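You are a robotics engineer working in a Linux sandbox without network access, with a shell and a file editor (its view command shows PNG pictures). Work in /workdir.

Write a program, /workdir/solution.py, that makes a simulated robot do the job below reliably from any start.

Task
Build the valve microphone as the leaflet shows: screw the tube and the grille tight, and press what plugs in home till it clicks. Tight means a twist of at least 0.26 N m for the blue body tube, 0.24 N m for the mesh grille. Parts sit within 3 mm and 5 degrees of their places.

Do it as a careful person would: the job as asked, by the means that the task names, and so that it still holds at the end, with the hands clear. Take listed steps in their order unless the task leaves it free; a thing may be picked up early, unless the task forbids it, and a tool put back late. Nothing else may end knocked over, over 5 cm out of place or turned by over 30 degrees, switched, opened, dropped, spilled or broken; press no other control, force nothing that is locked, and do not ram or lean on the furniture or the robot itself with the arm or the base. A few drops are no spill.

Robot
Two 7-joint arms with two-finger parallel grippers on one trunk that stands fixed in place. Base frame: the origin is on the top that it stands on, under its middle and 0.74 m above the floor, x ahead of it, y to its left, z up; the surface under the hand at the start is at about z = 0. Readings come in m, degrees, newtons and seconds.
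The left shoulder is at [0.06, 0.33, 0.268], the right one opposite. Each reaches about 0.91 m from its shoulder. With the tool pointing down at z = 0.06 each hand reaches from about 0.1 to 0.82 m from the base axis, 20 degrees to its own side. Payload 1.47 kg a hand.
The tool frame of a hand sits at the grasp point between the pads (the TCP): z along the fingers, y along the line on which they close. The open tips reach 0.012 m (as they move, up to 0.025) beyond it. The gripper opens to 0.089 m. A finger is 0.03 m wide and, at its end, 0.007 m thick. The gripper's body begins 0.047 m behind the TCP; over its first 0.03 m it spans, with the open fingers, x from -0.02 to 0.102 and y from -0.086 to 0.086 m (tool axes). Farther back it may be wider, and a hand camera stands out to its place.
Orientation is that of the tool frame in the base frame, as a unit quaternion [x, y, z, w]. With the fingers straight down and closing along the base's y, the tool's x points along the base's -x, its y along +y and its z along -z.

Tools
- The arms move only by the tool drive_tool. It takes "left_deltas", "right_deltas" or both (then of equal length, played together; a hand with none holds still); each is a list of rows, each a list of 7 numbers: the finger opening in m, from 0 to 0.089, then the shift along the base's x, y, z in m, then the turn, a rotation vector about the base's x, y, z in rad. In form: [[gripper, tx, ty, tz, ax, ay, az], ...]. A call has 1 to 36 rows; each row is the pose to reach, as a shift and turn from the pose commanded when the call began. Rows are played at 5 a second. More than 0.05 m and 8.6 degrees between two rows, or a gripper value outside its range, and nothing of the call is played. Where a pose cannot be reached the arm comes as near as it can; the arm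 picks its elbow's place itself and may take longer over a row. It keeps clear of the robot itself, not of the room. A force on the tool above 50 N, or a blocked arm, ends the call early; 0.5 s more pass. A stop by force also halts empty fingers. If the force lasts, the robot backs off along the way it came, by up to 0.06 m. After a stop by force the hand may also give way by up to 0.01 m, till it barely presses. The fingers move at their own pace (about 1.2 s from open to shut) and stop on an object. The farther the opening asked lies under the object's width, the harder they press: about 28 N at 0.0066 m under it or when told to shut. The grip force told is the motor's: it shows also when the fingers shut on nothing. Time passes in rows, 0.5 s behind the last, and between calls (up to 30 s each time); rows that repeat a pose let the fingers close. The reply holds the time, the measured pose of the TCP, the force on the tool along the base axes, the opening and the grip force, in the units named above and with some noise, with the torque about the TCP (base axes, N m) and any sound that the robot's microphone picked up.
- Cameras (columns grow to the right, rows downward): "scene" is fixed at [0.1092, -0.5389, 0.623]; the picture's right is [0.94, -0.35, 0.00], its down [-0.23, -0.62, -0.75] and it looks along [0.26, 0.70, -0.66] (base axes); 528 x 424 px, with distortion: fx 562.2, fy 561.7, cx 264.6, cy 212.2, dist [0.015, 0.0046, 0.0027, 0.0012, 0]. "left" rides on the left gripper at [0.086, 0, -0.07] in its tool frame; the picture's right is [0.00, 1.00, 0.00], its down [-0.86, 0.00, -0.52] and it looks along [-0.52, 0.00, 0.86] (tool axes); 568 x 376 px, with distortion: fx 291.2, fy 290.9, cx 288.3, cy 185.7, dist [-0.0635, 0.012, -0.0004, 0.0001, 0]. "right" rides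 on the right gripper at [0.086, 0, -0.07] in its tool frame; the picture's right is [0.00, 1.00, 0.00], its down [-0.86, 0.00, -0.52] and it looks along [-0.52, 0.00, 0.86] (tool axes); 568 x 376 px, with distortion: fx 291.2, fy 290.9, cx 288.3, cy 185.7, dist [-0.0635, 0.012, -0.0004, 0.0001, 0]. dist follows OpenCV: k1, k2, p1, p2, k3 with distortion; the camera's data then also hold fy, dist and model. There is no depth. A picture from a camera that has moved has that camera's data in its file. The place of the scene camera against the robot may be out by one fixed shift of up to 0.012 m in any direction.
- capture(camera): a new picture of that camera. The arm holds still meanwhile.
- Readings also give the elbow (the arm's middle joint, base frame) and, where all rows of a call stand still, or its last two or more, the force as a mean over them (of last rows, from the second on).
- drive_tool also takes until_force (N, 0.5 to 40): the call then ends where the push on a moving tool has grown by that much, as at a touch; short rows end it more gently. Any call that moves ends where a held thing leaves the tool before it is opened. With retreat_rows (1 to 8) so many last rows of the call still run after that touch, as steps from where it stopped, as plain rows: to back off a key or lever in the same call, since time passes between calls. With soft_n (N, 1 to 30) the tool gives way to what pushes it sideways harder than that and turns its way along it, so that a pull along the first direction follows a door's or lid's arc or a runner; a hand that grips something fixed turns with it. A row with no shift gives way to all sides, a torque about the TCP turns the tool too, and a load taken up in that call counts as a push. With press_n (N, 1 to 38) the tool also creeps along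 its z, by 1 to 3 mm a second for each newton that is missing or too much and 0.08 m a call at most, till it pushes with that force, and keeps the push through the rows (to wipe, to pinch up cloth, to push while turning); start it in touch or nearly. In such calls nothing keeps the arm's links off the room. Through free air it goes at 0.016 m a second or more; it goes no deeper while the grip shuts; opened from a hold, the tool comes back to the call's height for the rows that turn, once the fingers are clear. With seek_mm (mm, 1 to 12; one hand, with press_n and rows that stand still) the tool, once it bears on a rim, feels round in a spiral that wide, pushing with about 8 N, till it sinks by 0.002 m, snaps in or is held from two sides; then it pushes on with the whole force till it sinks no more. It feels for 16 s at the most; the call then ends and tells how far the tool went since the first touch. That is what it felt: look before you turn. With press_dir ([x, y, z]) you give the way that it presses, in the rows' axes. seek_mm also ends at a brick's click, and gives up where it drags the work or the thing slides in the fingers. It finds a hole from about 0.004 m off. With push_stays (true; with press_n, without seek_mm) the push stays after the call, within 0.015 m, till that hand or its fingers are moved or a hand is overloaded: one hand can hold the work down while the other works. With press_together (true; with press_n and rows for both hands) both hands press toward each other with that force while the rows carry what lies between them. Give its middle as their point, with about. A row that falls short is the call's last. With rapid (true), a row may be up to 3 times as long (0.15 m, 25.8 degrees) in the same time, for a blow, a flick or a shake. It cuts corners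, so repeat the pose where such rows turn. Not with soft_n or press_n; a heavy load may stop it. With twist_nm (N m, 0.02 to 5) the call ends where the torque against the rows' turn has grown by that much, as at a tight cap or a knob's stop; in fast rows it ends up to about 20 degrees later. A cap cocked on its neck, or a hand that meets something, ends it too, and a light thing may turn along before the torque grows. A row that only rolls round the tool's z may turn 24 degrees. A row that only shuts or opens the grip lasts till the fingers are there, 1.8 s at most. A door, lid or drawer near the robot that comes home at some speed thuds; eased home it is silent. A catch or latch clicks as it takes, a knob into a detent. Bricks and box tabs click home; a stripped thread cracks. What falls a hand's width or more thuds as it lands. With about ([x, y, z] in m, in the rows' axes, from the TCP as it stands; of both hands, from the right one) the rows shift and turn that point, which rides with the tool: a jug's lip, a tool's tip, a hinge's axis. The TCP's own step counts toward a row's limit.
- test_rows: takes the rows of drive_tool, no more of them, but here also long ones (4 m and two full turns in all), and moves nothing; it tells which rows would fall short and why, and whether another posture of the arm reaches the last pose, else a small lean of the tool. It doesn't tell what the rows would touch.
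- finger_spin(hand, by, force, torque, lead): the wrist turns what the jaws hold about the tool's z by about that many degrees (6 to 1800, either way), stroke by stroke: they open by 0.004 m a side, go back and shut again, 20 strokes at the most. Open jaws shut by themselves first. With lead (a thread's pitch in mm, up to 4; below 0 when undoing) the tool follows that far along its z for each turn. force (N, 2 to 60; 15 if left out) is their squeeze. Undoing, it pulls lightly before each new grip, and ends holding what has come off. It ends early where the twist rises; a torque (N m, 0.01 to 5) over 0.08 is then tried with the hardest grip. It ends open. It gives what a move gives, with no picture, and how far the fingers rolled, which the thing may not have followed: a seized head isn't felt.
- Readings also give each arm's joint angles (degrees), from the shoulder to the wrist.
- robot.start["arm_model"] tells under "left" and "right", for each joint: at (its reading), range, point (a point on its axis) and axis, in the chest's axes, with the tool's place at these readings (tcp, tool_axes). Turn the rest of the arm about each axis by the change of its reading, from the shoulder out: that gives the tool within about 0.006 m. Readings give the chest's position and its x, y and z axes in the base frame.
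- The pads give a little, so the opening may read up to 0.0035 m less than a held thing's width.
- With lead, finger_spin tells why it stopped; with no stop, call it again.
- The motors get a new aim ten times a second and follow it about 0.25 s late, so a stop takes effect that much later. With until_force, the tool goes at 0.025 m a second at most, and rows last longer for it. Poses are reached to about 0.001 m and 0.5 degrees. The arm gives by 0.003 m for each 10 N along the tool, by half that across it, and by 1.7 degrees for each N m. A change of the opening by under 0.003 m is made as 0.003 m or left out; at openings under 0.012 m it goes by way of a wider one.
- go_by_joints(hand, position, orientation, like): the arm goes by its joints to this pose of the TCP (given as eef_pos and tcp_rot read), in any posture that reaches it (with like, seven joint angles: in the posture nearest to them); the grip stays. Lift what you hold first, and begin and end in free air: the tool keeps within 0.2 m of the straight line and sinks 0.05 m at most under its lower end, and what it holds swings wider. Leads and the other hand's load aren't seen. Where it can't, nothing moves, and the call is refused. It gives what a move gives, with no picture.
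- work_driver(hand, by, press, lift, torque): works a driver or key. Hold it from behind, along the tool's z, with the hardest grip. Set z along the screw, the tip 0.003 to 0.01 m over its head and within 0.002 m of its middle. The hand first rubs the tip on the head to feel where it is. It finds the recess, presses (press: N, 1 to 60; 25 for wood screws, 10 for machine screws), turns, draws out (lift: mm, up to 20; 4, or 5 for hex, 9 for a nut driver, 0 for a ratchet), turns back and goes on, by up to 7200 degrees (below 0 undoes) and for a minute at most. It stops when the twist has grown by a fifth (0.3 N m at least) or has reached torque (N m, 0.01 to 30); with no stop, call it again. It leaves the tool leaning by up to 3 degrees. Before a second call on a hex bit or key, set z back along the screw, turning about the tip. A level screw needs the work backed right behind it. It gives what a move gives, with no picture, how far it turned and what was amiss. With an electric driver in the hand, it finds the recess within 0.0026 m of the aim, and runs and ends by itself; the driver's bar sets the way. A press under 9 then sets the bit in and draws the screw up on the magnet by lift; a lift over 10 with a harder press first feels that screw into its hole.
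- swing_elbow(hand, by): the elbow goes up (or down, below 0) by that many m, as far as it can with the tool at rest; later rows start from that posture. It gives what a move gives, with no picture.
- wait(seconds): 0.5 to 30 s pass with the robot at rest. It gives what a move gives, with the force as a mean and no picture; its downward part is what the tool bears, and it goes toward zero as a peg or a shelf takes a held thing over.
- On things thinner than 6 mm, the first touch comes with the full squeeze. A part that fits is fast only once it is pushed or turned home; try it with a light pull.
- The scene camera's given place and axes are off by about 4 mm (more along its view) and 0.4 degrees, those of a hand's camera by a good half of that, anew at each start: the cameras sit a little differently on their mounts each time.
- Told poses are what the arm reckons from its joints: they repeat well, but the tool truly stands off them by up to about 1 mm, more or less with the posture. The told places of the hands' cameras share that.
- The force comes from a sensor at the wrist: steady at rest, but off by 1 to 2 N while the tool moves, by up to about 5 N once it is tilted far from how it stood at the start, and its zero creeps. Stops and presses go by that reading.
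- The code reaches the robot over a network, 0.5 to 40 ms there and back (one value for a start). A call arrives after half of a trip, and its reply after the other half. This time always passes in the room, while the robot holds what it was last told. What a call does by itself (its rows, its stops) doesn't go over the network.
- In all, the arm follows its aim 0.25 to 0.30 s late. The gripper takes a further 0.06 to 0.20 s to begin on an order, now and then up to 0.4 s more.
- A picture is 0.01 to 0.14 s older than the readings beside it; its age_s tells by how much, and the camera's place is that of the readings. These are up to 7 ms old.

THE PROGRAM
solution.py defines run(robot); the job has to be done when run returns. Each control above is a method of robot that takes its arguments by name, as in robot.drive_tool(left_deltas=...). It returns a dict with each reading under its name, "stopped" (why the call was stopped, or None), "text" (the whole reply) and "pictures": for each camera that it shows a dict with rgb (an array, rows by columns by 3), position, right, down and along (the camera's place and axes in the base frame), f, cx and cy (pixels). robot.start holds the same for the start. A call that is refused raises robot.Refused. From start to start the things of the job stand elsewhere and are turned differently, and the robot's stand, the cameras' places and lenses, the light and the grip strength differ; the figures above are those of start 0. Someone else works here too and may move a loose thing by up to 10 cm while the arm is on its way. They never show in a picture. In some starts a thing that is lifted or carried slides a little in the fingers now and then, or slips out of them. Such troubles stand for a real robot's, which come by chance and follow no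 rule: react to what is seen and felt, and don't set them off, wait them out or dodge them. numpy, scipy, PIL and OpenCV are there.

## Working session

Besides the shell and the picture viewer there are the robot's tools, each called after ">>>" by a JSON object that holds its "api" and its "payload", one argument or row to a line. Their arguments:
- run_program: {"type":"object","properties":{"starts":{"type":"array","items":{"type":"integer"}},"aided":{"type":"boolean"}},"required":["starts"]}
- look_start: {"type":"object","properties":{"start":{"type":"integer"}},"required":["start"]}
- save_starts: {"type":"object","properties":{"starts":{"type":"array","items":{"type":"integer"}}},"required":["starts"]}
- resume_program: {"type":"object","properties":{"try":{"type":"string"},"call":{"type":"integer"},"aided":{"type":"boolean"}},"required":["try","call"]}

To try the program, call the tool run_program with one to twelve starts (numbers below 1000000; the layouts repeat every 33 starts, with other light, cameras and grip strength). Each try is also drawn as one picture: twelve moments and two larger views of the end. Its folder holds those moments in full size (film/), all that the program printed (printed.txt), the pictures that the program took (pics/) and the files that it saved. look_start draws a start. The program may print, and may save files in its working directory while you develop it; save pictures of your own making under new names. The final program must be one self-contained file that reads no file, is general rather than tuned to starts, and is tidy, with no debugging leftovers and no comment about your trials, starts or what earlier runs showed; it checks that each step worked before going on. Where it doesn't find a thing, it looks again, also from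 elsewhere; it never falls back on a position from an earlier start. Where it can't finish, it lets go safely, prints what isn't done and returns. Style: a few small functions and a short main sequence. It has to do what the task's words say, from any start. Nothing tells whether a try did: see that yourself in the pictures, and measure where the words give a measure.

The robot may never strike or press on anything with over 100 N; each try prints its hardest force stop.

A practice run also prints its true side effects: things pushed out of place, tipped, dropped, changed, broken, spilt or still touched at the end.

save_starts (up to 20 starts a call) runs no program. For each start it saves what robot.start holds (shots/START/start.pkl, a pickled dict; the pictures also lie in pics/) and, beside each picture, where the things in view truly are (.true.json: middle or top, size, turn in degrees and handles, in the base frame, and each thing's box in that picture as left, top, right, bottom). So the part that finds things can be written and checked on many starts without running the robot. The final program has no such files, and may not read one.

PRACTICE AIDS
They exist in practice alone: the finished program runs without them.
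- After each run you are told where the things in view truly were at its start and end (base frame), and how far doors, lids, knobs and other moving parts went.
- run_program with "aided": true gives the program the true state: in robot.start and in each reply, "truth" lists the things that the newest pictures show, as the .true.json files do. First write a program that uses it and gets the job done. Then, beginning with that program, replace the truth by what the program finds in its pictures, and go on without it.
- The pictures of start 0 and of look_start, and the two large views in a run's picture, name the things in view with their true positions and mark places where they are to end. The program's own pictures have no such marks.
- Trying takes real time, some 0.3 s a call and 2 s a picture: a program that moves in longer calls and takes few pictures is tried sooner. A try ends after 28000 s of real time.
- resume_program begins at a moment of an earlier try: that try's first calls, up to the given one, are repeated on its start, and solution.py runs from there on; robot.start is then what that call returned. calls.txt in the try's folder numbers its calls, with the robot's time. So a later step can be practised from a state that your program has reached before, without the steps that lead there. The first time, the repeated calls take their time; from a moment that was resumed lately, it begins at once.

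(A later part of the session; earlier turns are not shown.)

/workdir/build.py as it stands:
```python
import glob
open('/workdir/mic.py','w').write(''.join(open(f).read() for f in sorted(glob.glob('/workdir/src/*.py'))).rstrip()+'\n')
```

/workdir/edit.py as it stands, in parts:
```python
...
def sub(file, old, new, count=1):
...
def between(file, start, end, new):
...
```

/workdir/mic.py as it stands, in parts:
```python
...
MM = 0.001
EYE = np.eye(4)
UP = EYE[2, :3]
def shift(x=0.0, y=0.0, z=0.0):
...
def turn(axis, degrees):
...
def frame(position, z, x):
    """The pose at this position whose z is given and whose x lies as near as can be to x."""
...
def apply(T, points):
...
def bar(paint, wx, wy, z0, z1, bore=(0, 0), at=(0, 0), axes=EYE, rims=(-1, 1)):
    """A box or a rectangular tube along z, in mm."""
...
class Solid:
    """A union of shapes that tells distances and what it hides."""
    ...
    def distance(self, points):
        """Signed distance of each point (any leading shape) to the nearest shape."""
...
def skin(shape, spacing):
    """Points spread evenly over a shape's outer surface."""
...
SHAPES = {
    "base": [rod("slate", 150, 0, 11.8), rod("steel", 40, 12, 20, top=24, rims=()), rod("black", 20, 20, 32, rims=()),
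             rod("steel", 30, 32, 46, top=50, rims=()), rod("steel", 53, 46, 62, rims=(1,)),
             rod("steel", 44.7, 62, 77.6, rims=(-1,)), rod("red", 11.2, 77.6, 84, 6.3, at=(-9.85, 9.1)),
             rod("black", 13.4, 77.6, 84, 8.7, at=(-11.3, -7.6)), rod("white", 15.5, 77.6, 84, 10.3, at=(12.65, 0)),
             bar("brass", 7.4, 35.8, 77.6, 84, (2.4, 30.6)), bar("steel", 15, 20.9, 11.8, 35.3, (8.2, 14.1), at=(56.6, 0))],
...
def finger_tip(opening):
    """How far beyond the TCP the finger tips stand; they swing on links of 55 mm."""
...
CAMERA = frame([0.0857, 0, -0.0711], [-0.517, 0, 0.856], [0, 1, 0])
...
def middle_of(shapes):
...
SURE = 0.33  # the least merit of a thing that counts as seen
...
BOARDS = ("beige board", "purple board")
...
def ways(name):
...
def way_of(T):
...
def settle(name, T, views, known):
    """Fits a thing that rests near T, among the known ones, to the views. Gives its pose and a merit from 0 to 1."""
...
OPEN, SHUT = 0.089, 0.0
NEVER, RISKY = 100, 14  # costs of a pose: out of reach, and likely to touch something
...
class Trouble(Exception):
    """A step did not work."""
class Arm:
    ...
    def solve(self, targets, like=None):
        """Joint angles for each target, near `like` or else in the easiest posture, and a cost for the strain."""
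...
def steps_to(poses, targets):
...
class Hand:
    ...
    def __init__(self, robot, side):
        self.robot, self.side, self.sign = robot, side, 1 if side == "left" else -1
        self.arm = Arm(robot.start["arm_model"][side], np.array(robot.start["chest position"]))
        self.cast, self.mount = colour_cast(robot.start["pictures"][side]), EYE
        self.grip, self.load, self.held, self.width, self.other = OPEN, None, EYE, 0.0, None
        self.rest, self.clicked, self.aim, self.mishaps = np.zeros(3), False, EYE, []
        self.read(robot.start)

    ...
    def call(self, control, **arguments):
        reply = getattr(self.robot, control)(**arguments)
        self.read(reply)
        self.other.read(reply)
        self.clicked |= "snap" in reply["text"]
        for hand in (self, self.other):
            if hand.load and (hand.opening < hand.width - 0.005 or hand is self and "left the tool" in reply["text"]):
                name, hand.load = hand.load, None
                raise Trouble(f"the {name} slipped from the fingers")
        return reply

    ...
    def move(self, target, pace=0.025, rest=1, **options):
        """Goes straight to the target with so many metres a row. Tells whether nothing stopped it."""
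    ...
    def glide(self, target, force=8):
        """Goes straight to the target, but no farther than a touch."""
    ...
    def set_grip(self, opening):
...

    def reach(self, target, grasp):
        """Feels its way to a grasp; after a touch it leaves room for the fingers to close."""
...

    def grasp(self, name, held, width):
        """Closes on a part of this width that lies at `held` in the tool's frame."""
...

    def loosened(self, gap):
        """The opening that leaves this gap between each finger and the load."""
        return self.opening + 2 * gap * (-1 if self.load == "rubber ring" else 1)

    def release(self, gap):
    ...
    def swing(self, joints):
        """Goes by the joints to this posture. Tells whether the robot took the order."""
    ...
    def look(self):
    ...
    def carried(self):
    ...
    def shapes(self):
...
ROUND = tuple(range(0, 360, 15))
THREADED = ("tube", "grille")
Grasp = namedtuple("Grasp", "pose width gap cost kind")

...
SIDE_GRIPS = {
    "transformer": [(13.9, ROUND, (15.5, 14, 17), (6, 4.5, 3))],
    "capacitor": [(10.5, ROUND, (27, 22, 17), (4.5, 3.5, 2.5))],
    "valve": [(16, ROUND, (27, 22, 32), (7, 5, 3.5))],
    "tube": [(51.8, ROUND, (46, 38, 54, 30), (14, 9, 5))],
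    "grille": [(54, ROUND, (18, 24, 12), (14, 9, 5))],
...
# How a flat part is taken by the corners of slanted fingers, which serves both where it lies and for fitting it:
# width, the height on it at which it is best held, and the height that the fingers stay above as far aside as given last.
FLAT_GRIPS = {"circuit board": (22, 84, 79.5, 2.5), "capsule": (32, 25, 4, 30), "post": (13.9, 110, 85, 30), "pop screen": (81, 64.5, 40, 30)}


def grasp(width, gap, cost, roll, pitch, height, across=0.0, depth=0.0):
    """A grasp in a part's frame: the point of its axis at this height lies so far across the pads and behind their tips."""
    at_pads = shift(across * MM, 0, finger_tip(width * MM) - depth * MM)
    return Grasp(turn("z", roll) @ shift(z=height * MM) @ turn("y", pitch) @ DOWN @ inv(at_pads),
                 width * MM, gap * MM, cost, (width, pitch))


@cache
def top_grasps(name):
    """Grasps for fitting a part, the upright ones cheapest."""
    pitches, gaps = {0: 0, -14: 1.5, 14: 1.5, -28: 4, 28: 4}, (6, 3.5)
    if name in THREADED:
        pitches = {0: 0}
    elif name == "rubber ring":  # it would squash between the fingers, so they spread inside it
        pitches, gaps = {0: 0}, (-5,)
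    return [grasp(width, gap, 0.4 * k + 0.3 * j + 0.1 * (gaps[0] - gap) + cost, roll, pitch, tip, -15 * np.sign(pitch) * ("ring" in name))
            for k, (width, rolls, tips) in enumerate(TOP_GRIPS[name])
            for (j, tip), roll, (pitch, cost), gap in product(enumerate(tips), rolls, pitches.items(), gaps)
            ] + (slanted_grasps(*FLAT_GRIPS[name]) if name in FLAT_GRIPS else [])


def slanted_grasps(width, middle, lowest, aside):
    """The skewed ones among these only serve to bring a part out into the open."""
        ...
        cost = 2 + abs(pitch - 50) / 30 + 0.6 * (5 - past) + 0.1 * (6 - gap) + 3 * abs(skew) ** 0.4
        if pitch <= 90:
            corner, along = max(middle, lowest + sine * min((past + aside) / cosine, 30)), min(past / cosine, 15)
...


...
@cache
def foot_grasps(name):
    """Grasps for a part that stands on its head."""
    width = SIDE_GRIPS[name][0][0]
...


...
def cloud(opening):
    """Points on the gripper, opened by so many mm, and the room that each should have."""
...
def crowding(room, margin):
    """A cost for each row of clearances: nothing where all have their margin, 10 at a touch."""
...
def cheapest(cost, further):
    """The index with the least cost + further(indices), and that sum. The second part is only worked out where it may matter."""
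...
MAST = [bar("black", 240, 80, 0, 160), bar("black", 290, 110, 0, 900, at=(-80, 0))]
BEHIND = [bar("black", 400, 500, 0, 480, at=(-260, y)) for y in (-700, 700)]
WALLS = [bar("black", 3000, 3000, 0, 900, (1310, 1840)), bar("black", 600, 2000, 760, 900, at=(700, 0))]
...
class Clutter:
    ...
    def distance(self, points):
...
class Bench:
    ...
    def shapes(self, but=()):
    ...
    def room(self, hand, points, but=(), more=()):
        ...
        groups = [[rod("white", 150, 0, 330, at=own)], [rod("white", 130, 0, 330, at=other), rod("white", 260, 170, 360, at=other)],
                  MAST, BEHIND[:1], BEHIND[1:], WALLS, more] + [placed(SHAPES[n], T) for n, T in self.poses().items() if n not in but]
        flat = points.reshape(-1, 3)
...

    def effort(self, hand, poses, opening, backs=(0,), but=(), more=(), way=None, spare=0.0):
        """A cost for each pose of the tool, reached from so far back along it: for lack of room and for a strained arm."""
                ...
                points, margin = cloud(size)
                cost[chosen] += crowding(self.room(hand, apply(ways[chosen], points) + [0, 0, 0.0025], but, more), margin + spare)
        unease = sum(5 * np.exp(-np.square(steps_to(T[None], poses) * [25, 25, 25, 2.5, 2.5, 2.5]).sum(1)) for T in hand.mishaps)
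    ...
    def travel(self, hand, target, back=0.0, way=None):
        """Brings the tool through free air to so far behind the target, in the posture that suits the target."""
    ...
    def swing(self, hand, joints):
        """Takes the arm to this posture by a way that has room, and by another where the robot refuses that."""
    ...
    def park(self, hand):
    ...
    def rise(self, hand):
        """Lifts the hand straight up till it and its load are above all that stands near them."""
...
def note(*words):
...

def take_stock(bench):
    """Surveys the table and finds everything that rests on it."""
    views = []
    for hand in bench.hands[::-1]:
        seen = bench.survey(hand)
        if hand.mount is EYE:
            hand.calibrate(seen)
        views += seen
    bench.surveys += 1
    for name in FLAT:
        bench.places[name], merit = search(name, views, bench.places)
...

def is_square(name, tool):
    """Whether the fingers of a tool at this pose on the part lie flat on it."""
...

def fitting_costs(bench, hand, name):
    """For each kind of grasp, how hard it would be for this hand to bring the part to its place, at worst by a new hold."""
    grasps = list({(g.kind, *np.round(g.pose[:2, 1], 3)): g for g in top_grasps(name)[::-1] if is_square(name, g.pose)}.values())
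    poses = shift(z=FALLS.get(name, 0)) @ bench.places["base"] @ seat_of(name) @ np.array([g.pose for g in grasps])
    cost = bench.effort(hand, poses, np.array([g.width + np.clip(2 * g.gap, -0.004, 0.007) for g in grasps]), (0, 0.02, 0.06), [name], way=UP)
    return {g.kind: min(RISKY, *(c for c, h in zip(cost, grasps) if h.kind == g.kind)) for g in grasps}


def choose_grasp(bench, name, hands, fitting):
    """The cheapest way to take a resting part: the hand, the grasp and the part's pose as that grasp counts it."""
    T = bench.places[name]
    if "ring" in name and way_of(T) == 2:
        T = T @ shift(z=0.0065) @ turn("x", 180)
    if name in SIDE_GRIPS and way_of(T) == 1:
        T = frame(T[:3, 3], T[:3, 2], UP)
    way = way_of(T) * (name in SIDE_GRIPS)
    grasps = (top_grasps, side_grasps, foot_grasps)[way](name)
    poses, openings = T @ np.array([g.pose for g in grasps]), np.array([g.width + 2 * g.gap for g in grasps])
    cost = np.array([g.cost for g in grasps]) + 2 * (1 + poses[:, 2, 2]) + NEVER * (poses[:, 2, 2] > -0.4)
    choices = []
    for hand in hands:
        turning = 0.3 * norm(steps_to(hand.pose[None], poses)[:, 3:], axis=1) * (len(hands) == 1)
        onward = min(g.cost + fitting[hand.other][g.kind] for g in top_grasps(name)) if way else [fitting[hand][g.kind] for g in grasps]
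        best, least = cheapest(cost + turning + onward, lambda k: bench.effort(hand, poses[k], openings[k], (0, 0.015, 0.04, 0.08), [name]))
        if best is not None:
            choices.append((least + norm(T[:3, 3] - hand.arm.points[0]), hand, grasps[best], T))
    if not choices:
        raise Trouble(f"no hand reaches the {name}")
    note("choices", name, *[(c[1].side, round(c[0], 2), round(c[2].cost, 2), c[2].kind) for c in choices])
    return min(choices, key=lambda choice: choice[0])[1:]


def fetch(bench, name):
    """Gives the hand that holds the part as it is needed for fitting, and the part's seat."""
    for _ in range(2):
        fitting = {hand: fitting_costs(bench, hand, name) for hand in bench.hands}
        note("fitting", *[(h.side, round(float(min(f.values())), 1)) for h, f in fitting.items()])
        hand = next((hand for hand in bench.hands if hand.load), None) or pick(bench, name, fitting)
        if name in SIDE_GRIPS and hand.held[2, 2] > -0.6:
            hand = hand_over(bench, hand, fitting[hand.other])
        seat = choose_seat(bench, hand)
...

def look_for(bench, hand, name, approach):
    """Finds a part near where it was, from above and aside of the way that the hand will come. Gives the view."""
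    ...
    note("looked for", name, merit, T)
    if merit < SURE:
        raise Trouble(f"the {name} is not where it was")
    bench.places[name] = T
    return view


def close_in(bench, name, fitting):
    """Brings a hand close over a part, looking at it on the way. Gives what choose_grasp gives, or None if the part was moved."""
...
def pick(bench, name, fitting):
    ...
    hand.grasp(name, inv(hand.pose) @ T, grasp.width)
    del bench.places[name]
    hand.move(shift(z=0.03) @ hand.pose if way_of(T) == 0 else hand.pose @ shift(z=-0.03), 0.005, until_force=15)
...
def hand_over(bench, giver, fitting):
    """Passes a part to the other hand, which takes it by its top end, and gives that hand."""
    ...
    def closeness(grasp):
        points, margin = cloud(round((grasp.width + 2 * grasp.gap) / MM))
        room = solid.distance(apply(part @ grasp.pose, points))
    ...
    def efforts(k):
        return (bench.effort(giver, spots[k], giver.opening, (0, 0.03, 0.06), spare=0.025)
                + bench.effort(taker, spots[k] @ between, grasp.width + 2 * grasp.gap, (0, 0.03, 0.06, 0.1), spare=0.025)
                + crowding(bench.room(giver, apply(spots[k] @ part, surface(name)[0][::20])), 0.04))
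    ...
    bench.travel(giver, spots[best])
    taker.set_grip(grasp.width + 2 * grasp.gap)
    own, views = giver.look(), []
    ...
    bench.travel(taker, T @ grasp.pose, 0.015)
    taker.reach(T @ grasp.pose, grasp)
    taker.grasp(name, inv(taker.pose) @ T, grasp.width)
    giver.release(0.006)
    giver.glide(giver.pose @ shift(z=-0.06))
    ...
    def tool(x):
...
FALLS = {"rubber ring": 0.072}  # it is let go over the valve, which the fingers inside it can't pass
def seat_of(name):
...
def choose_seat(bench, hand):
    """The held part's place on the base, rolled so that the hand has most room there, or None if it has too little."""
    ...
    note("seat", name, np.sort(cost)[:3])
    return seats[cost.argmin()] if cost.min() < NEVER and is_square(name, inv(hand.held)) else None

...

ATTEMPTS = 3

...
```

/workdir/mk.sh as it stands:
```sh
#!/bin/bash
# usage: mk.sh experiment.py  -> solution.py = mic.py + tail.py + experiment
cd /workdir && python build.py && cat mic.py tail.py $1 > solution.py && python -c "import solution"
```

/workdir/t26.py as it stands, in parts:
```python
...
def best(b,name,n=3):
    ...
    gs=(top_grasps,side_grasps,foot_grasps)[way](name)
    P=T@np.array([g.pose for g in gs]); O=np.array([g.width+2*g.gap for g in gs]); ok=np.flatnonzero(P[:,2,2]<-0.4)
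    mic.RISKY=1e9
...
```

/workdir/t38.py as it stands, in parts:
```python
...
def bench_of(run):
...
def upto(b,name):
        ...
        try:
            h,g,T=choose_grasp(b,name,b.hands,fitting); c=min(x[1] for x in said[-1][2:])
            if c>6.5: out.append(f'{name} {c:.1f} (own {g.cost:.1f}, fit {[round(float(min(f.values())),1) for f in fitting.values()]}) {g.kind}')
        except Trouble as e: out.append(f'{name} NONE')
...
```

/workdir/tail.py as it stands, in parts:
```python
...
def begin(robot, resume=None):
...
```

```bash
cd /workdir && export OMP_NUM_THREADS=1 OPENBLAS_NUM_THREADS=1; python tr.py 029_start9 5 TROUBLE 3 150 | grep -v "go_by\|^route"; cat > t40.py <<'E'
from t38 import *
def whyfit(b,name,n=2):
    mic.RISKY=1e9
    gs=top_grasps(name); gs=list({(g.kind, *np.round(g.pose[:2, 1], 3)): g for g in gs[::-1]}.values())
    P=shift(z=FALLS.get(name, 0)) @ b.places["base"] @ seat_of(name) @ np.array([g.pose for g in gs]); O=np.array([g.width + np.clip(2 * g.gap, -0.004, 0.007) for g in gs])
    print(name,(b.places['base'][:2,3]*1000).round(),np.degrees(np.arctan2(b.places['base'][1,0],b.places['base'][0,0])).round())
    for h in b.hands:
        c=b.effort(h,P,O,(0,0.02,0.06),[name],way=UP)
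        for k in np.argsort(c)[:n]: print('  ',h.side,gs[k].kind,round(c[k],1),'x',P[k][:3,0].round(2),np.degrees(h.arm.solve(P[k][None])[0][0]).round(),why(b,h,P[k],O[k],[name],(0,0.02,0.06),UP))
    mic.RISKY=14
if __name__=='__main__':
  for run,name in (('031_start12','rubber ring'),('031_start20','tube'),('031_start19','post'),('031_start21','post')):
    whyfit(upto(bench_of(run),name),name)
E
python t40.py
```

```text
----- 029_start9
seen capacitor 0.71 0.74 3 c=[423.8 292.1 5.1] tilt=90.4 c=[424 291.8 5.7] tilt=92.0 TRUE [424 292 6] tilt=90 yaw=106.0
choices capacitor ('left', (7.81), 1.89, (10.5, -78))
 #162 left=3x[22.5 -0.51 -3.31 -9.82 0.98 0.37 1.1 ] until_force=8 -> p=[435.9 292.7 47.8] F=[0.3 0.1 0.1] w=22.7 g=0.0 
 #163 left=11x[22.5 -4.1 -5.11 -18.49 0.31 -0.17 0.34] until_force=5 -> p=[432.9 288.5 31.6] F=[0.9 1 4.1] w=22.7 g=0.2 
 #164 left=3x[0 0 0 0 0 0 0] -> p=[436 288.8 36 ] F=[-0.82 1.18 11.44] w=0.0 g=22.1 
TROUBLE the fingers did not close on the capacitor as they should
----- 029_start9
choices capacitor ('left', (3.57), 2.26, (10.5, 78))
 #231 left=2x[17.5 2.82 -0.68 -9.19 -0.98 -0.37 0.38] until_force=8 -> p=[488 250.9 49.1] F=[-1.2 -0.5 0.6] w=17.6 g=0.1 
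 #232 left=12x[17.5 5.82 -2.19 -19.61 -0.24 -0.06 -0.37] until_force=5 -> p=[491.3 250.4 41.2] F=[-0.1 -0.2 -0.1] w=17.9 g=0.0 stopped in row 6 (left 
 #233 left=2x[17.5 -0.28 0.14 0.95 0 0 0 ] -> p=[490.2 250.7 42.2] F=[0.1 -0.2 0.3] w=17.9 g=0.2 
 #234 left=3x[0 0 0 0 0 0 0] -> p=[490.2 250.7 42.2] F=[0.07 -0.15 0.19] w=0.0 g=23.0 
TROUBLE the fingers did not close on the capacitor as they should
----- 029_start9
 #288 left=3x[22.5 0 0 0 0 0 0 ] -> p=[500.8 249.6 106.1] F=[-0.15 -0.17 0.11] w=22.1 g=0.2 
seen capacitor 0.77 0.78 2 c=[499.3 257.4 5.4] tilt=89.4 c=[499.1 257.8 5.4] tilt=90.6 TRUE [500 258 6] tilt=90 yaw=8.0
choices capacitor ('left', (0.53), 0.0, (10.5, 90))
 #291 left=7x[22.5 -0.31 -1.94 -50.45 1.66 0.39 -0.13] until_force=8 -> p=[501.6 249.5 94.1] F=[-0.1 -0.2 -0.2] w=22.1 g=0.1 stopped in row 3 (left ha
TROUBLE the left hand met something on its way
rubber ring [273. 141.] -91.0
   left (22, 0) 17.3 x [-1.    0.02  0.  ] [  41.  -33.   -0.  159.    0.   54. -140.] strain 0.0
   left (22, 0) 17.4 x [ 1.   -0.02 -0.  ] [ 41. -33.   0. 159.   0.  54.  40.] strain 0.0
   right (22, 0) 0.0 x [-1.    0.02  0.  ] [  66.   13.   -0.  112.    0.   55. -113.] strain 0.0
   right (22, 0) 0.0 x [ 1.   -0.02 -0.  ] [ 66.  13.  -0. 112.   0.  55.  67.] strain 0.0
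tube [212. 220.] 85.0
   left (51.8, 0) 70.0 x [-0.35 -0.94  0.  ] [ 79. -23. -33. 151. 164. -50. 129.] strain 2.3
   left (51.8, 0) 70.0 x [-0.58 -0.81  0.  ] [ 79. -23. -33. 151. 164. -50. 114.] strain 2.3
   right (51.8, 0) 9.7 x [ 1.  -0.1  0. ] [ 75.  24.   0. 100.   0.  56.  80.] strain 0.0; mast/arm 1.1
   right (51.8, 0) 10.1 x [ 0.42 -0.91  0.  ] [ 75.  24.   0. 100.   0.  56. 140.] strain 0.0; mast/arm 1.1
post [245. 217.] 175.0
   left (13.9, -90) 1.2 x [ 0.  0. -1.] [123.  19.  -0. 160. -38.  91.  -1.] strain 0.1; mast/arm 0.8
   left (13.9, -75) 1.2 x [-0.25 -0.08 -0.97] [122.  -3.  -1. 168. -39.  87. -10.] strain 0.9; grille/arm 0.4
   right (13.9, -14) 26.8 x [ 0.97 -0.09 -0.24] [70. 26.  1. 97. 15. 61. 69.] strain 0.0; capsule 10.2 at [ 29.   0. -70.]; grille 26.7 at [ 21.   0. -58.]
   right (13.9, 28) 44.1 x [-0.88  0.08  0.47] [  64.   31.    2.   92.   27.   69. -121.] strain 0.1; circuit board 1.9 at [-21.   0. -58.]; tube 5.2 at [-17. -22. -37.]; brass ring 5.6 at [-17.  22. -20.]; capsule 19.8 at [-21.   0. -58.]; grille 44.0 at [-10. -10. -60.]
post [ 276. -139.] 177.0
   left (13.9, 0) 7.4 x [-1.    0.05 -0.  ] [  71.   10.    0.  120.    0.   50. -112.] strain 0.0; grille 4.1 at [-28.   0. -70.]; mast/arm 3.2
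   left (13.9, 0) 7.4 x [ 1.   -0.05  0.  ] [ 71.  10.   0. 120.   0.  50.  68.] strain 0.0; grille 4.1 at [ 29.   0. -70.]; mast/arm 3.3
   right (13.9, 30) 3.6 x [0.81 0.31 0.5 ] [ 92. -24.   4. 166. 134. -40. -69.] strain 1.8; mast/arm 1.7
   right (13.9, -30) 3.6 x [-0.81 -0.31 -0.5 ] [ 92. -24.   4. 166. 134. -40. 111.] strain 1.8; mast/arm 1.7
```

```bash
cd /workdir && export OMP_NUM_THREADS=1 OPENBLAS_NUM_THREADS=1; python - <<'E'
from edit import *
between('55','FLAT_GRIPS = ','def grasp(','''FLAT_GRIPS = {
    "circuit board": [(22, (0, 180), 84, 79, 2.5)],
    "capsule": [(32, (0, 180), 25, 4, 30)],
    "post": [(13.9, (0, 180), 110, 85, 30), (7.8, (90, 270), 110, 85, 30)],
    "pop screen": [(81, (0, 180), 64.5, 40, 30)],
}
# How a part that lies hemmed in is taken across some axis, only to carry it out into the open: width, the height on the part and
# the slants of that axis, rolls, where on it the fingers begin, how far they lean, and how far they pass it.
LEANS, ENDWISE = (0, 15, 30, 45), (90, 270)
LOOSE_GRIPS = {
    "transformer": [(13.9, 0, (0,), ROUND, (12, 20), (0, 20), (6, 4.5)), (28.5, 14.2, ENDWISE, (0,), (-7, -15), LEANS, (6, 4))],
    "capacitor": [(10.5, 0, (0,), ROUND, (24, 34), (0, 20), (4, 3)), (42.6, 21.3, ENDWISE, (0,), (-6, -15), LEANS, (4, 2.5))],
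    "valve": [(16, 0, (0,), ROUND, (28, 37), (0, 20), (7, 5)), (54, 27, ENDWISE, (0,), (-7, -15), LEANS, (6.5, 4))],
    "circuit board": [(4.8, 0, (0,), ROUND, (90,), (0,), (4, 2.8)), (30, 0, (0,), (0, 180), (15, 25, 35, 45), (0,), (2.2,))],
    "capsule": [(32, 25, (-38, -19, 19, 38, 142, 161, 199, 218), (0, 180), (-6, -15), LEANS, (5, 3)),
                (41, 20.5, ENDWISE, (0, 180), (-6, -15), LEANS, (5, 3))],
}


''')
sub('55','''# width, the height on it at which it is best held, and the height''','''# width, rolls, the height on it at which it is best held, and the height''')
sub('55','''] + (slanted_grasps(*FLAT_GRIPS[name]) if name in FLAT_GRIPS else [])''','''] + [g for grip in FLAT_GRIPS.get(name, ()) for g in slanted_grasps(*grip)]''')
between('55','def slanted_grasps','        if pitch <= 90','''def slanted_grasps(width, rolls, middle, lowest, aside):
    options = []
    for pitch, side, roll, past, gap in product(range(30, 136, 15), (-1, 1), rolls, (5, 4, 3), (6, 3.5, 2.5)):
        cosine, sine = np.cos(np.radians(pitch)), np.sin(np.radians(pitch))
        cost = 2 + abs(pitch - 50) / 30 + 0.8 * (5 - past) + 0.1 * (6 - gap) ** 2
''')
sub('55','''@cache
def foot_grasps''','''@cache
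def loose_grasps(name):
    options = []
    for k, (width, height, slants, rolls, edges, leans, depths) in enumerate(LOOSE_GRIPS.get(name, ())):
        for slant, roll, side, edge, lean, depth, gap in product(slants, rolls, (-1, 1), edges, leans, depths, (6, 3.5)):
            cost = 5 + k + lean / 20 + 0.6 * (depths[0] - depth) + 0.15 * (6 - gap)
            g = grasp(width, gap, cost, roll, side * (90 + lean), edge, -15 * side, depth / np.cos(np.radians(lean)))
            if edge > -15 or not lean:
                options.append(g._replace(pose=shift(z=height * MM) @ turn("x", slant) @ g.pose, kind="loose"))
    return options


@cache
def foot_grasps''')
E
python build.py; python - <<'E'
from devlib import *
# check geometry of loose grasps: where is the lowest finger corner relative to the part (x up)
for name in ('capsule','capacitor','circuit board'):
    seen=set()
    for g in loose_grasps(name):
        if g.pose[0,2]<-0.6 and abs(g.pose[0,1])<0.01 and g.gap>0.005:
            tip=finger_tip(g.width); c=apply(g.pose,np.array([[-0.015,0,tip],[0.015,0,tip]]))*1000
            key=(round(g.width*1000),round(g.cost,1))
            if key not in seen and len(seen)<7: seen.add(key); print(name,key,'tool z',g.pose[:3,2].round(2),'corners',c.round(1).tolist())
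E
```

```text
capsule (32, 5.0) tool z [-1. -0. -0.] corners [[-5.0, -3.7, 20.3], [-5.0, 14.8, 43.9]]
capsule (32, 6.2) tool z [-1. -0. -0.] corners [[-3.0, -3.7, 20.3], [-3.0, 14.8, 43.9]]
capsule (32, 5.8) tool z [-0.97  0.16  0.2 ] corners [[-5.0, -2.9, 21.3], [2.8, 15.0, 44.2]]
capsule (32, 7.0) tool z [-0.97  0.16  0.2 ] corners [[-3.0, -3.2, 20.9], [4.8, 14.6, 43.7]]
capsule (32, 6.5) tool z [-0.87  0.31  0.39] corners [[-5.0, -1.9, 22.5], [10.0, 14.1, 43.0]]
capsule (32, 7.7) tool z [-0.87  0.31  0.39] corners [[-3.0, -2.6, 21.6], [12.0, 13.4, 42.1]]
capsule (32, 7.2) tool z [-0.71  0.44  0.56] corners [[-5.0, -0.6, 24.2], [16.2, 12.4, 40.9]]
capacitor (10, 5.0) tool z [-1.  0. -0.] corners [[-4.0, 0.0, 24.0], [-4.0, 0.0, 54.0]]
capacitor (10, 5.6) tool z [-1.  0. -0.] corners [[-3.0, 0.0, 24.0], [-3.0, 0.0, 54.0]]
capacitor (10, 6.0) tool z [-0.94  0.    0.34] corners [[-4.0, 0.0, 25.5], [6.3, 0.0, 53.6]]
capacitor (10, 6.6) tool z [-0.94  0.    0.34] corners [[-3.0, 0.0, 25.1], [7.3, 0.0, 53.3]]
capacitor (43, 6.0) tool z [-1.  0. -0.] corners [[-4.0, 6.0, 21.3], [-4.0, -24.0, 21.3]]
capacitor (43, 6.9) tool z [-1.  0. -0.] corners [[-2.5, 6.0, 21.3], [-2.5, -24.0, 21.3]]
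capacitor (43, 6.8) tool z [-0.97 -0.26  0.  ] corners [[-4.0, 4.9, 21.3], [3.8, -24.0, 21.3]]
circuit board (5, 5.0) tool z [-1.  0. -0.] corners [[-4.0, 0.0, 90.0], [-4.0, 0.0, 120.0]]
circuit board (5, 5.7) tool z [-1.  0. -0.] corners [[-2.8, 0.0, 90.0], [-2.8, 0.0, 120.0]]
circuit board (30, 6.0) tool z [-1.  0. -0.] corners [[-2.2, 0.0, 15.0], [-2.2, 0.0, 45.0]]
```

```bash
cd /workdir && export OMP_NUM_THREADS=1 OPENBLAS_NUM_THREADS=1; python - <<'E'
from edit import *
sub('55','''            cost = 5 + k + lean / 20 + 0.6 * (depths[0] - depth) + 0.15 * (6 - gap)
            g = grasp(width, gap, cost, roll, side * (90 + lean), edge, -15 * side, depth / np.cos(np.radians(lean)))
''','''            cost, along = 5 + k + lean / 20 + 0.6 * (depths[0] - depth) + 0.15 * (6 - gap), depth / np.cos(np.radians(lean))
            g = grasp(width, gap, cost, roll, side * (90 + lean), edge - along * np.sin(np.radians(lean)), -15 * side, along)
''')
sub('55','namedtuple("Grasp", "pose width gap cost kind")','namedtuple("Grasp", "pose width opening cost kind")')
sub('55','width * MM, gap * MM, cost, (width, pitch))','width * MM, (width + 2 * gap) * MM, cost, (width, pitch))')
sub('60','apply(ways[chosen], points) + [0, 0, 0.0025]','apply(ways[chosen], points) + 0.0015 * UP')
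between('70','def is_square','def look_for','''def fitting_costs(bench, hand, name):
    """For each kind of grasp, how hard it would be for this hand to bring the part to its place, at worst by a new hold."""
    grasps = list({(g.kind, *np.round(g.pose[:2, 1], 3)): g for g in top_grasps(name)[::-1]}.values())
    poses = shift(z=FALLS.get(name, 0)) @ bench.places["base"] @ seat_of(name) @ np.array([g.pose for g in grasps])
    openings = np.array([np.clip(g.opening, g.width - 0.004, g.width + 0.007) for g in grasps])
    cost = bench.effort(hand, poses, openings, (0, 0.02, 0.06), [name], way=UP)
    return {g.kind: min(RISKY, *(c for c, h in zip(cost, grasps) if h.kind == g.kind)) for g in grasps}


def as_grasped(name, T):
    """A resting part's pose, turned within its symmetry to how its grasps count it."""
    if "ring" in name and way_of(T) == 2:
        return T @ shift(z=0.0065) @ turn("x", 180)
    return frame(T[:3, 3], T[:3, 2], UP) if name in SIDE_GRIPS and way_of(T) == 1 else T


def choose_grasp(bench, name, hands, fitting):
    """The cheapest way to take a resting part: the hand and the grasp."""
    T = as_grasped(name, bench.places[name])
    way = way_of(T) * (name in SIDE_GRIPS)
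    grasps = (top_grasps, side_grasps, foot_grasps)[way](name) + loose_grasps(name) * (way_of(T) == 1)
    poses, openings = T @ np.array([g.pose for g in grasps]), np.array([g.opening for g in grasps])
    cost = np.array([g.cost for g in grasps]) + 2 * (1 + poses[:, 2, 2]) + NEVER * (poses[:, 2, 2] > 0.05 - 0.4 * (way_of(T) > 0))
    easiest = {hand: min(g.cost + fitting[hand][g.kind] for g in top_grasps(name)) for hand in bench.hands}
    choices = []
    for hand in hands:
        turning = 0.3 * norm(steps_to(hand.pose[None], poses)[:, 3:], axis=1) * (len(hands) == 1)
        onward = [min(easiest.values()) if g.kind == "loose" else easiest[hand.other] if way else fitting[hand][g.kind] for g in grasps]
        best, least = cheapest(cost + turning + onward, lambda k: bench.effort(hand, poses[k], openings[k], (0, 0.015, 0.04, 0.08), [name]))
        if best is not None:
            choices.append((least + norm(T[:3, 3] - hand.arm.points[0]), hand, grasps[best]))
    if not choices:
        bench.missed.append((name, T))
        raise Trouble(f"no hand reaches the {name}")
    note("choices", name, *[(c[1].side, round(c[0], 2), round(c[2].cost, 2), c[2].kind, round(c[2].width / MM)) for c in choices])
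    return min(choices, key=lambda choice: choice[0])[1:]


def fetch(bench, name):
    """Gives the hand that holds the part as it is needed for fitting, and the part's seat."""
    for _ in range(3):
        fitting = {hand: fitting_costs(bench, hand, name) for hand in bench.hands}
        note("fitting", *[(h.side, round(float(min(f.values())), 1)) for h, f in fitting.items()])
        hand = next((hand for hand in bench.hands if hand.load), None) or pick(bench, name, fitting)
        if not hand.loose:
            if name in SIDE_GRIPS and hand.held[2, 2] > -0.6 and min(fitting[hand.other].values()) < RISKY:
                hand = hand_over(bench, hand, fitting[hand.other])
            seat = choose_seat(bench, hand)
            if seat is not None:
                return hand, seat
        put_down(bench, hand, fitting)
    raise Trouble(f"no hand can bring the {name} to its place")


def put_down(bench, hand, fitting=None):
    """Sets what the hand holds down in the open, where it is easy to take again for fitting, and lets go of it."""
    name = hand.load
    low = min([hand.pose[2, 3] - 0.03] + [skin(s, 0.005)[:, 2].min() for s in hand.carried()])
    middle = middle_of(hand.carried() or hand.shapes()[:2])
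    spots = np.array([shift(x, y, 0.01 - low) @ turn("z", yaw) @ shift(*-middle[:2]) @ hand.pose
                      for x, y, yaw in product(np.arange(0.2, 0.46, 0.02), np.arange(-0.46, 0.5, 0.02), range(0, 360, 45))])
    ground = apply(spots @ inv(hand.pose), middle[None])[:, 0] * [1, 1, 0] + 0.005 * UP
    things = [s for s in bench.shapes() if s.half[:2].min() < 0.09]
    rims = Solid([bar("wood", 210, width, 0, 9, (209, width - 1), axes=bench.places[n]) for n, width in zip(BOARDS, (210, 250))])
    room = np.minimum(np.minimum(Solid(things).distance(ground), bench.clutter.distance(ground)), rims.distance(ground) + 0.02)
    retakes = retaking(name, hand.pose @ hand.held) if fitting else []

    def efforts(k):
        again = [bench.effort(h, spots[k] @ inv(hand.pose) @ pose, g.opening, (0, 0.04)) + (fitting[h][g.kind] if g.kind in fitting[h]
                 else min(fitting[h.other].values())) for h in bench.hands for g, pose in retakes]
        return bench.effort(hand, spots[k], hand.opening, (0.01, 0.05), way=UP) + np.min(again or [0], axis=0).clip(max=2 * RISKY)

    bench.park(hand.other)
    best, _ = cheapest(3 * crowding(room[:, None], 0.08) + 3 * np.abs(ground[:, 1]), efforts)
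    note("put down", name, _, spots[best][:3, 3], room[best])
    if best is not None:
        bench.travel(hand, spots[best], 0.05, UP)
    hand.move(shift(z=-hand.pose[2, 3]) @ hand.pose, 0.003, until_force=3)
    place = hand.pose @ hand.held
    hand.release(0.005)
    if name:
        bench.places[name] = place
    bench.rise(hand)


def retaking(name, T):
    """A few of the best grasps for a part that comes to rest at this pose, each with its pose of the tool."""
    T = as_grasped(name, T)
    grasps = (top_grasps, side_grasps, foot_grasps)[way_of(T) * (name in SIDE_GRIPS)](name)
    sound = sorted((g for g in grasps if abs((T @ g.pose)[2, 1]) < 0.2 and (T @ g.pose)[2, 2] < -0.6), key=lambda g: -g.cost)
    distinct = {tuple(np.round((T @ g.pose)[:2, 0] * 0.8)): g for g in sound}
    return [(g, T @ g.pose) for g in sorted(distinct.values(), key=lambda g: g.cost)[:4]]


''')
sub('70','''    if merit < SURE:
        raise Trouble(f"the {name} is not where it was")
    bench.places[name] = T
    return view
''','''    if merit < SURE:
        bench.missed.append((name, bench.places[name]))
        raise Trouble(f"the {name} is not where it was")
    bench.places[name] = T
    return view
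''')
between('70','def close_in','    del bench.places[name]','''def approach(bench, hand, name, grasp, back):
    """Brings the hand to so far behind a grasp, with the fingers set for it. Gives the part's pose as the grasp counts it."""
    T = as_grasped(name, bench.places[name])
    hand.set_grip(min(hand.grip, grasp.opening))
    bench.travel(hand, T @ grasp.pose, back)
    hand.set_grip(grasp.opening)
    return T


def close_in(bench, name, fitting):
    """Brings a hand close over a part, looking at it on the way. Gives the hand and the grasp, or None if the part was moved."""
    hand, grasp = choose_grasp(bench, name, bench.hands, fitting)
    views = [look_for(bench, hand, name, (as_grasped(name, bench.places[name]) @ grasp.pose @ CAMERA)[:3, 2])]
    for hands, back in ((bench.hands, 0.08), (None, 0.03)):
        hand, grasp = choose_grasp(bench, name, hands or [hand], fitting)
        bench.park(hand.other)
        approach(bench, hand, name, grasp, back)
        views.append(hand.look())
        T, merit = settle(name, bench.places[name], views[-1:], bench.poses())
        moved = norm((T - bench.places[name]) @ np.r_[middle_of(SHAPES[name]), 1]) > 0.006
        if merit < SURE or moved and not hands:
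            note("moved", name, merit, T)
            hand.glide(hand.pose @ shift(z=back - 0.09))
            return None
        if moved:
            views, bench.places[name] = views[-1:], T
        bench.places[name], both = settle(name, bench.places[name], views, bench.poses())
        note("seen", name, merit, both, len(views), bench.places[name], T)
    return hand, grasp


def pick(bench, name, fitting):
    """Takes a part from where it rests, and gives the hand that holds it."""
    choice = close_in(bench, name, fitting) or close_in(bench, name, fitting)
    if not choice:
        raise Trouble(f"the {name} is not where it was")
    hand, grasp = choice
    T = approach(bench, hand, name, grasp, 0.02)
    hand.take(name, T, grasp)
''')
sub('70','''    taker.reach(T @ grasp.pose, grasp)
    taker.grasp(name, inv(taker.pose) @ T, grasp.width)
''','''    taker.take(name, T, grasp)
''')
sub('70','cloud(round((grasp.width + 2 * grasp.gap) / MM))','cloud(round(grasp.opening / MM))')
sub('70','spots[k] @ between, grasp.width + 2 * grasp.gap,','spots[k] @ between, grasp.opening,')
sub('70','taker.set_grip(grasp.width + 2 * grasp.gap)','taker.set_grip(grasp.opening)')
between('50','    def reach(','    def loosened','''    def take(self, name, T, grasp):
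        """Feels its way to a grasp on the part that lies at T, and closes. After a touch it leaves room for the fingers to close."""
        if not self.move(T @ grasp.pose, 0.002, until_force=3.5):
            growth = finger_tip(grasp.width) - finger_tip(self.opening)
            self.move(self.pose @ shift(z=-0.0005 - max(growth, 0)), 0.002)
        held = inv(self.pose) @ T
        self.set_grip(grasp.width + 0.002 if name == "rubber ring" else SHUT)
        if not -0.004 < self.opening - grasp.width < 0.003:
            raise Trouble(f"the fingers did not close on the {name} as they should")
        self.load, self.held, self.width, self.loose = name, held, self.opening, grasp.kind == "loose"

''')
sub('50','self.grip, self.load, self.held, self.width, self.other = OPEN, None, EYE, 0.0, None','self.grip, self.load, self.held, self.width, self.loose, self.other = OPEN, None, EYE, 0.0, False, None')
sub('80',' and is_square(name, inv(hand.held)) else',' else')
sub('90','''                take_stock(bench)
            return step(bench, name)
        except Trouble as trouble:
            print(f"{name}: {trouble}")
''','''                take_stock(bench)
            step(bench, name)
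            for hand in bench.hands:
                hand.mishaps.clear()
            return
        except Trouble as trouble:
            print(f"{name}: {trouble}")
            for hand in bench.hands:
                hand.mishaps.append(hand.aim)
''')
sub('t38.py','h,g,T=choose_grasp','h,g=choose_grasp')
sub('t38.py',"{g.kind}')","{g.kind} {g.width*1000:.0f}')")
sub('t38.py','c>6.5','c>7')
E
sed -i 's/g.width+2\*g.gap/g.opening/' t25.py t26.py; sed -i 's/g.width + np.clip(2 \* g.gap, -0.004, 0.007)/np.clip(g.opening,g.width-0.004,g.width+0.007)/' t40.py; python build.py; grep -n "\.gap" mic.py; (python t38.py 031_start1 > v/o1.txt 2>&1 & python t38.py 031_start2 029 > v/o2.txt 2>&1; wait); cat v/o1.txt v/o2.txt
```

```text
031_start11 20s 
031_start12 12s rubber ring 14.7 (own 0.3, fit [14.0, 0.0]) (22, 0) 22
031_start13 11s rubber ring 13.4 (own 0.3, fit [11.7, 0.0]) (22, 0) 22
031_start14 18s circuit board 7.0 (own 6.1, fit [0.0, 0.0]) loose 5
031_start15 23s grille 10.7 (own 2.0, fit [1.3, 0.0]) (54, -78) 54
031_start16 12s 
031_start18 23s rubber ring NONE
031_start19 15s rubber ring 14.7 (own 0.3, fit [14.0, 0.0]) (22, 0) 22
029_start1 19s 
029_start3 25s circuit board 13.6 (own 6.1, fit [0.0, 0.0]) loose 5
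029_start4 21s transformer 7.8 (own 3.4, fit [0.0, 0.0]) (13.9, -66) 14; rubber ring 14.8 (own 0.3, fit [14.0, 0.0]) (22, 0) 22
029_start7 12s capsule 7.4 (own 5.8, fit [0.0, 0.0]) loose 32
029_start8 24s capsule 8.7 (own 6.5, fit [0.0, 0.0]) loose 32
029_start9 19s 
031_start20 18s rubber ring 14.8 (own 0.3, fit [14.0, 9.7]) (22, 0) 22; tube 10.3 (own 0.0, fit [14.0, 9.7]) (51.8, 90) 52; capsule 9.7 (own 6.8, fit [0.1, 0.2]) loose 41; grille 12.8 (own 0.0, fit [14.0, 9.5]) (53, 0) 53
031_start21 21s circuit board 10.3 (own 6.1, fit [0.0, 0.0]) loose 5
031_start22 14s capsule 7.7 (own 5.8, fit [0.0, 0.0]) loose 32
```

```bash
cd /workdir && export OMP_NUM_THREADS=1 OPENBLAS_NUM_THREADS=1; python - <<'E'
from edit import *
sub('55','''def loose_grasps(name):
    options = []
''','''def loose_grasps(name):
    options = []
    for roll, tip, gap in product(ROUND * (name in WALL_WIDTHS), (0.5, 2.5), (6, 3.5)):
        g = grasp(WALL_WIDTHS[name], gap + 5 - WALL_WIDTHS[name] / 2, 6 + tip / 2 - 0.15 * gap, 0, 0, tip)
        options.append(g._replace(pose=turn("z", roll) @ shift(y=0.0228) @ g.pose, kind="loose"))
''')
sub('55','''                (41, 20.5, ENDWISE, (0, 180), (-6, -15), LEANS, (5, 3))],
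}
''','''                (41, 20.5, ENDWISE, (0, 180), (-6, -15), LEANS, (5, 3))],
}
WALL_WIDTHS = {"rubber ring": 6, "brass ring": 10}  # a ring that is hemmed in is taken by its wall, which flat pads find so thick
''')
sub('70',' + loose_grasps(name) * (way_of(T) == 1)',' + loose_grasps(name)')
sub('50','self.set_grip(grasp.width + 0.002 if name == "rubber ring" else SHUT)','self.set_grip(grasp.width + 0.002 if grasp.opening < grasp.width else SHUT)')
sub('50','(-1 if self.load == "rubber ring" else 1)','(-1 if self.load == "rubber ring" and not self.loose else 1)')
sub('50','hand.opening < hand.width - 0.005 or','hand.opening < max(hand.width - 0.005, 0.001) or')
E
cat > e10.py <<'E'


_run = run


def run(robot):
    bench = begin(robot)
    left, right = bench.hands
    cam = frame([0.15, 0.68, 0.5], [-1, -0.1, -0.7], np.cross([-1, -0.1, -0.7], UP))
    options = [(left.arm.solve((cam @ turn('z', roll) @ inv(CAMERA))[None]), roll) for roll in (0, 180)]
    (j, c), roll = min(options, key=lambda o: o[0][1][0])
    try:
        bench.swing(left, j[0])
        cv2.imwrite('room.png', np.uint8(np.rot90(left.look().rgb.clip(0, 255), 2 * (roll == 180)))[..., ::-1])
    except Trouble as e:
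        print(e)
E
python build.py; cat mic.py tail.py e5.py e10.py > solution.py; python t38.py 031_start18
```

```text
031_start18 24s rubber ring 10.6 (own 6.7, fit [0.0, 0.0]) loose 6
```

>>> {"api": "run_program", "payload": {
  "starts": [11,4],
  "aided": true
}}

```text
start 11: the program ran to its end; ended at 8 s after 7 calls; force stops 0; side effects: none; picture: runs/032_start11/film.png
truly, at the start (base frame, m): microphone base middle [0.285, -0.13, 0.042], turned -166.0 degrees; rubber ring middle [0.362, 0.192, 0.012], turned 79.0 degrees; brass ring middle [0.294, -0.277, 0.012], turned 24.0 degrees; copper transformer middle [0.225, 0.063, 0.016], turned 6.0 degrees; red capacitor middle [0.329, 0.02, 0.014], turned -21.0 degrees; glass valve middle [0.219, 0.223, 0.008], turned -42.0 degrees; circuit board middle [0.389, 0.058, 0.013], turned 175.0 degrees; blue body tube middle [0.41, -0.333, 0.035], turned -99.0 degrees; gold capsule middle [0.25, -0.41, 0.03], turned -90.0 degrees; mesh grille middle [0.301, -0.565, 0.027], turned 117.0 degrees; metal post middle [0.37, -0.397, 0.072], turned -90.0 degrees; pop screen middle [0.37, -0.48, 0.062], turned -90.0 degrees; microphone leaflet middle [0.61, -0.078, 0.133], turned -84.0 degrees; purple parts board middle [0.31, -0.405, 0.017], turned -90.0 degrees; beige parts board middle [0.31, 0.085, 0.011], turned -90.0 degrees; cassette case middle [0.663, -0.504, 0.026], turned -93.0 degrees
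truly, at the end (base frame, m): microphone base middle [0.285, -0.13, 0.042], turned -166.0 degrees; rubber ring middle [0.362, 0.192, 0.012], turned 79.0 degrees; brass ring middle [0.294, -0.277, 0.012], turned 24.0 degrees; copper transformer middle [0.225, 0.063, 0.016], turned 6.0 degrees; red capacitor middle [0.329, 0.02, 0.014], turned -21.0 degrees; glass valve middle [0.219, 0.223, 0.008], turned -42.0 degrees; circuit board middle [0.389, 0.058, 0.013], turned 175.0 degrees; blue body tube middle [0.41, -0.333, 0.035], turned -99.0 degrees; gold capsule middle [0.25, -0.41, 0.03], turned -90.0 degrees; mesh grille middle [0.301, -0.565, 0.027], turned 117.0 degrees; metal post middle [0.37, -0.397, 0.072], turned -90.0 degrees; pop screen middle [0.37, -0.48, 0.062], turned -90.0 degrees; purple parts board middle [0.31, -0.405, 0.017], turned -90.0 degrees; cassette case middle [0.663, -0.504, 0.026], turned -93.0 degrees; cassette case middle [0.665, -0.5, 0.009], turned -84.0 degrees

start 4: the program ran to its end; ended at 9 s after 6 calls; force stops 0; side effects: none; picture: runs/032_start4/film.png
truly, at the start (base frame, m): microphone base middle [0.265, 0.183, 0.042], turned -80.0 degrees; rubber ring middle [0.377, 0.498, 0.01], turned 22.0 degrees; brass ring middle [0.242, 0.024, 0.013], turned -149.0 degrees; copper transformer middle [0.171, 0.357, 0.016], turned -9.0 degrees; red capacitor middle [0.21, 0.47, 0.014], turned 59.0 degrees; glass valve middle [0.207, 0.576, 0.008], turned -167.0 degrees; circuit board middle [0.359, 0.364, 0.013], turned -167.0 degrees; blue body tube middle [0.332, 0.022, 0.035], turned 66.0 degrees; mesh grille middle [0.234, -0.23, 0.027], turned -26.0 degrees; metal post middle [0.32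, -0.047, 0.072], turned -90.0 degrees; pop screen middle [0.32, -0.13, 0.062], turned -90.0 degrees; microphone leaflet middle [0.556, 0.163, 0.133], turned -91.0 degrees; teal t-shirt middle [0.564, 0.683, 0.048], its own corners (two of the hem, then the upper outer ends) [[0.47, 0.674, 0.008], [0.574, 0.702, 0.006], [0.483, 0.554, 0.016], [0.495, 0.742, 0.005]], the middle of its top edge [0.674, 0.65, 0.009], 12% lying open; beige parts board middle [0.26, 0.435, 0.011], turned -90.0 degrees; cassette case middle [0.613, -0.154, 0.026], turned -93.0 degrees; purple parts board middle [0.26, -0.055, 0.017], turned -90.0 degrees
truly, at the end (base frame, m): microphone base middle [0.265, 0.183, 0.042], turned -80.0 degrees; rubber ring middle [0.377, 0.498, 0.01], turned 22.0 degrees; brass ring middle [0.242, 0.024, 0.013], turned -149.0 degrees; copper transformer middle [0.171, 0.357, 0.016], turned -9.0 degrees; red capacitor middle [0.21, 0.47, 0.014], turned 59.0 degrees; glass valve middle [0.207, 0.576, 0.008], turned -167.0 degrees; circuit board middle [0.359, 0.364, 0.013], turned -167.0 degrees; blue body tube middle [0.332, 0.022, 0.035], turned 66.0 degrees; mesh grille middle [0.234, -0.23, 0.027], turned -26.0 degrees; metal post middle [0.32, -0.047, 0.072], turned -90.0 degrees; pop screen middle [0.32, -0.13, 0.062], turned -90.0 degrees; microphone leaflet middle [0.556, 0.163, 0.133], turned -91.0 degrees; cassette case middle [0.613, -0.154, 0.026], turned -93.0 degrees; purple parts board middle [0.26, -0.055, 0.017], turned -90.0 degrees; cassette case middle [0.615, -0.15, 0.009], turned -84.0 degrees
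```

```bash
cd /workdir && python -c "
import cv2,numpy as np
cv2.imwrite('v/a.png',np.hstack([cv2.imread(f'runs/032_start{s}/room.png') for s in (11,4)]))"
```

```text
(no output)
```

View /workdir/v/a.png

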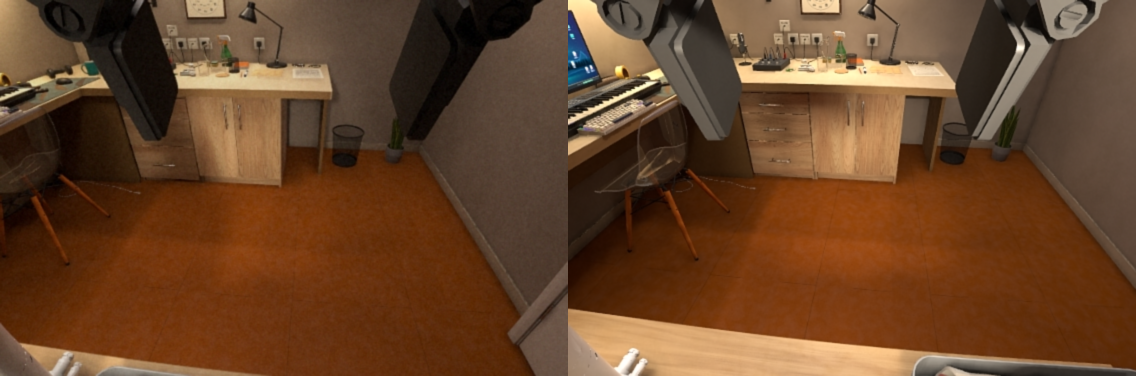

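```bash
cd /workdir && export OMP_NUM_THREADS=1 OPENBLAS_NUM_THREADS=1; python - <<'E'
from edit import *
sub('60','BEHIND = [bar("black", 400, 500, 0, 480, at=(-260, y)) for y in (-700, 700)]','COMPUTER = [bar("black", 400, 500, 0, 480, at=(-260, -700))]')
sub('60','BEHIND[:1], BEHIND[1:],','COMPUTER,')
sub('90','ATTEMPTS = 3','ATTEMPTS = 4')
E
./mk.sh e5.py
```

```text
(no output)
```

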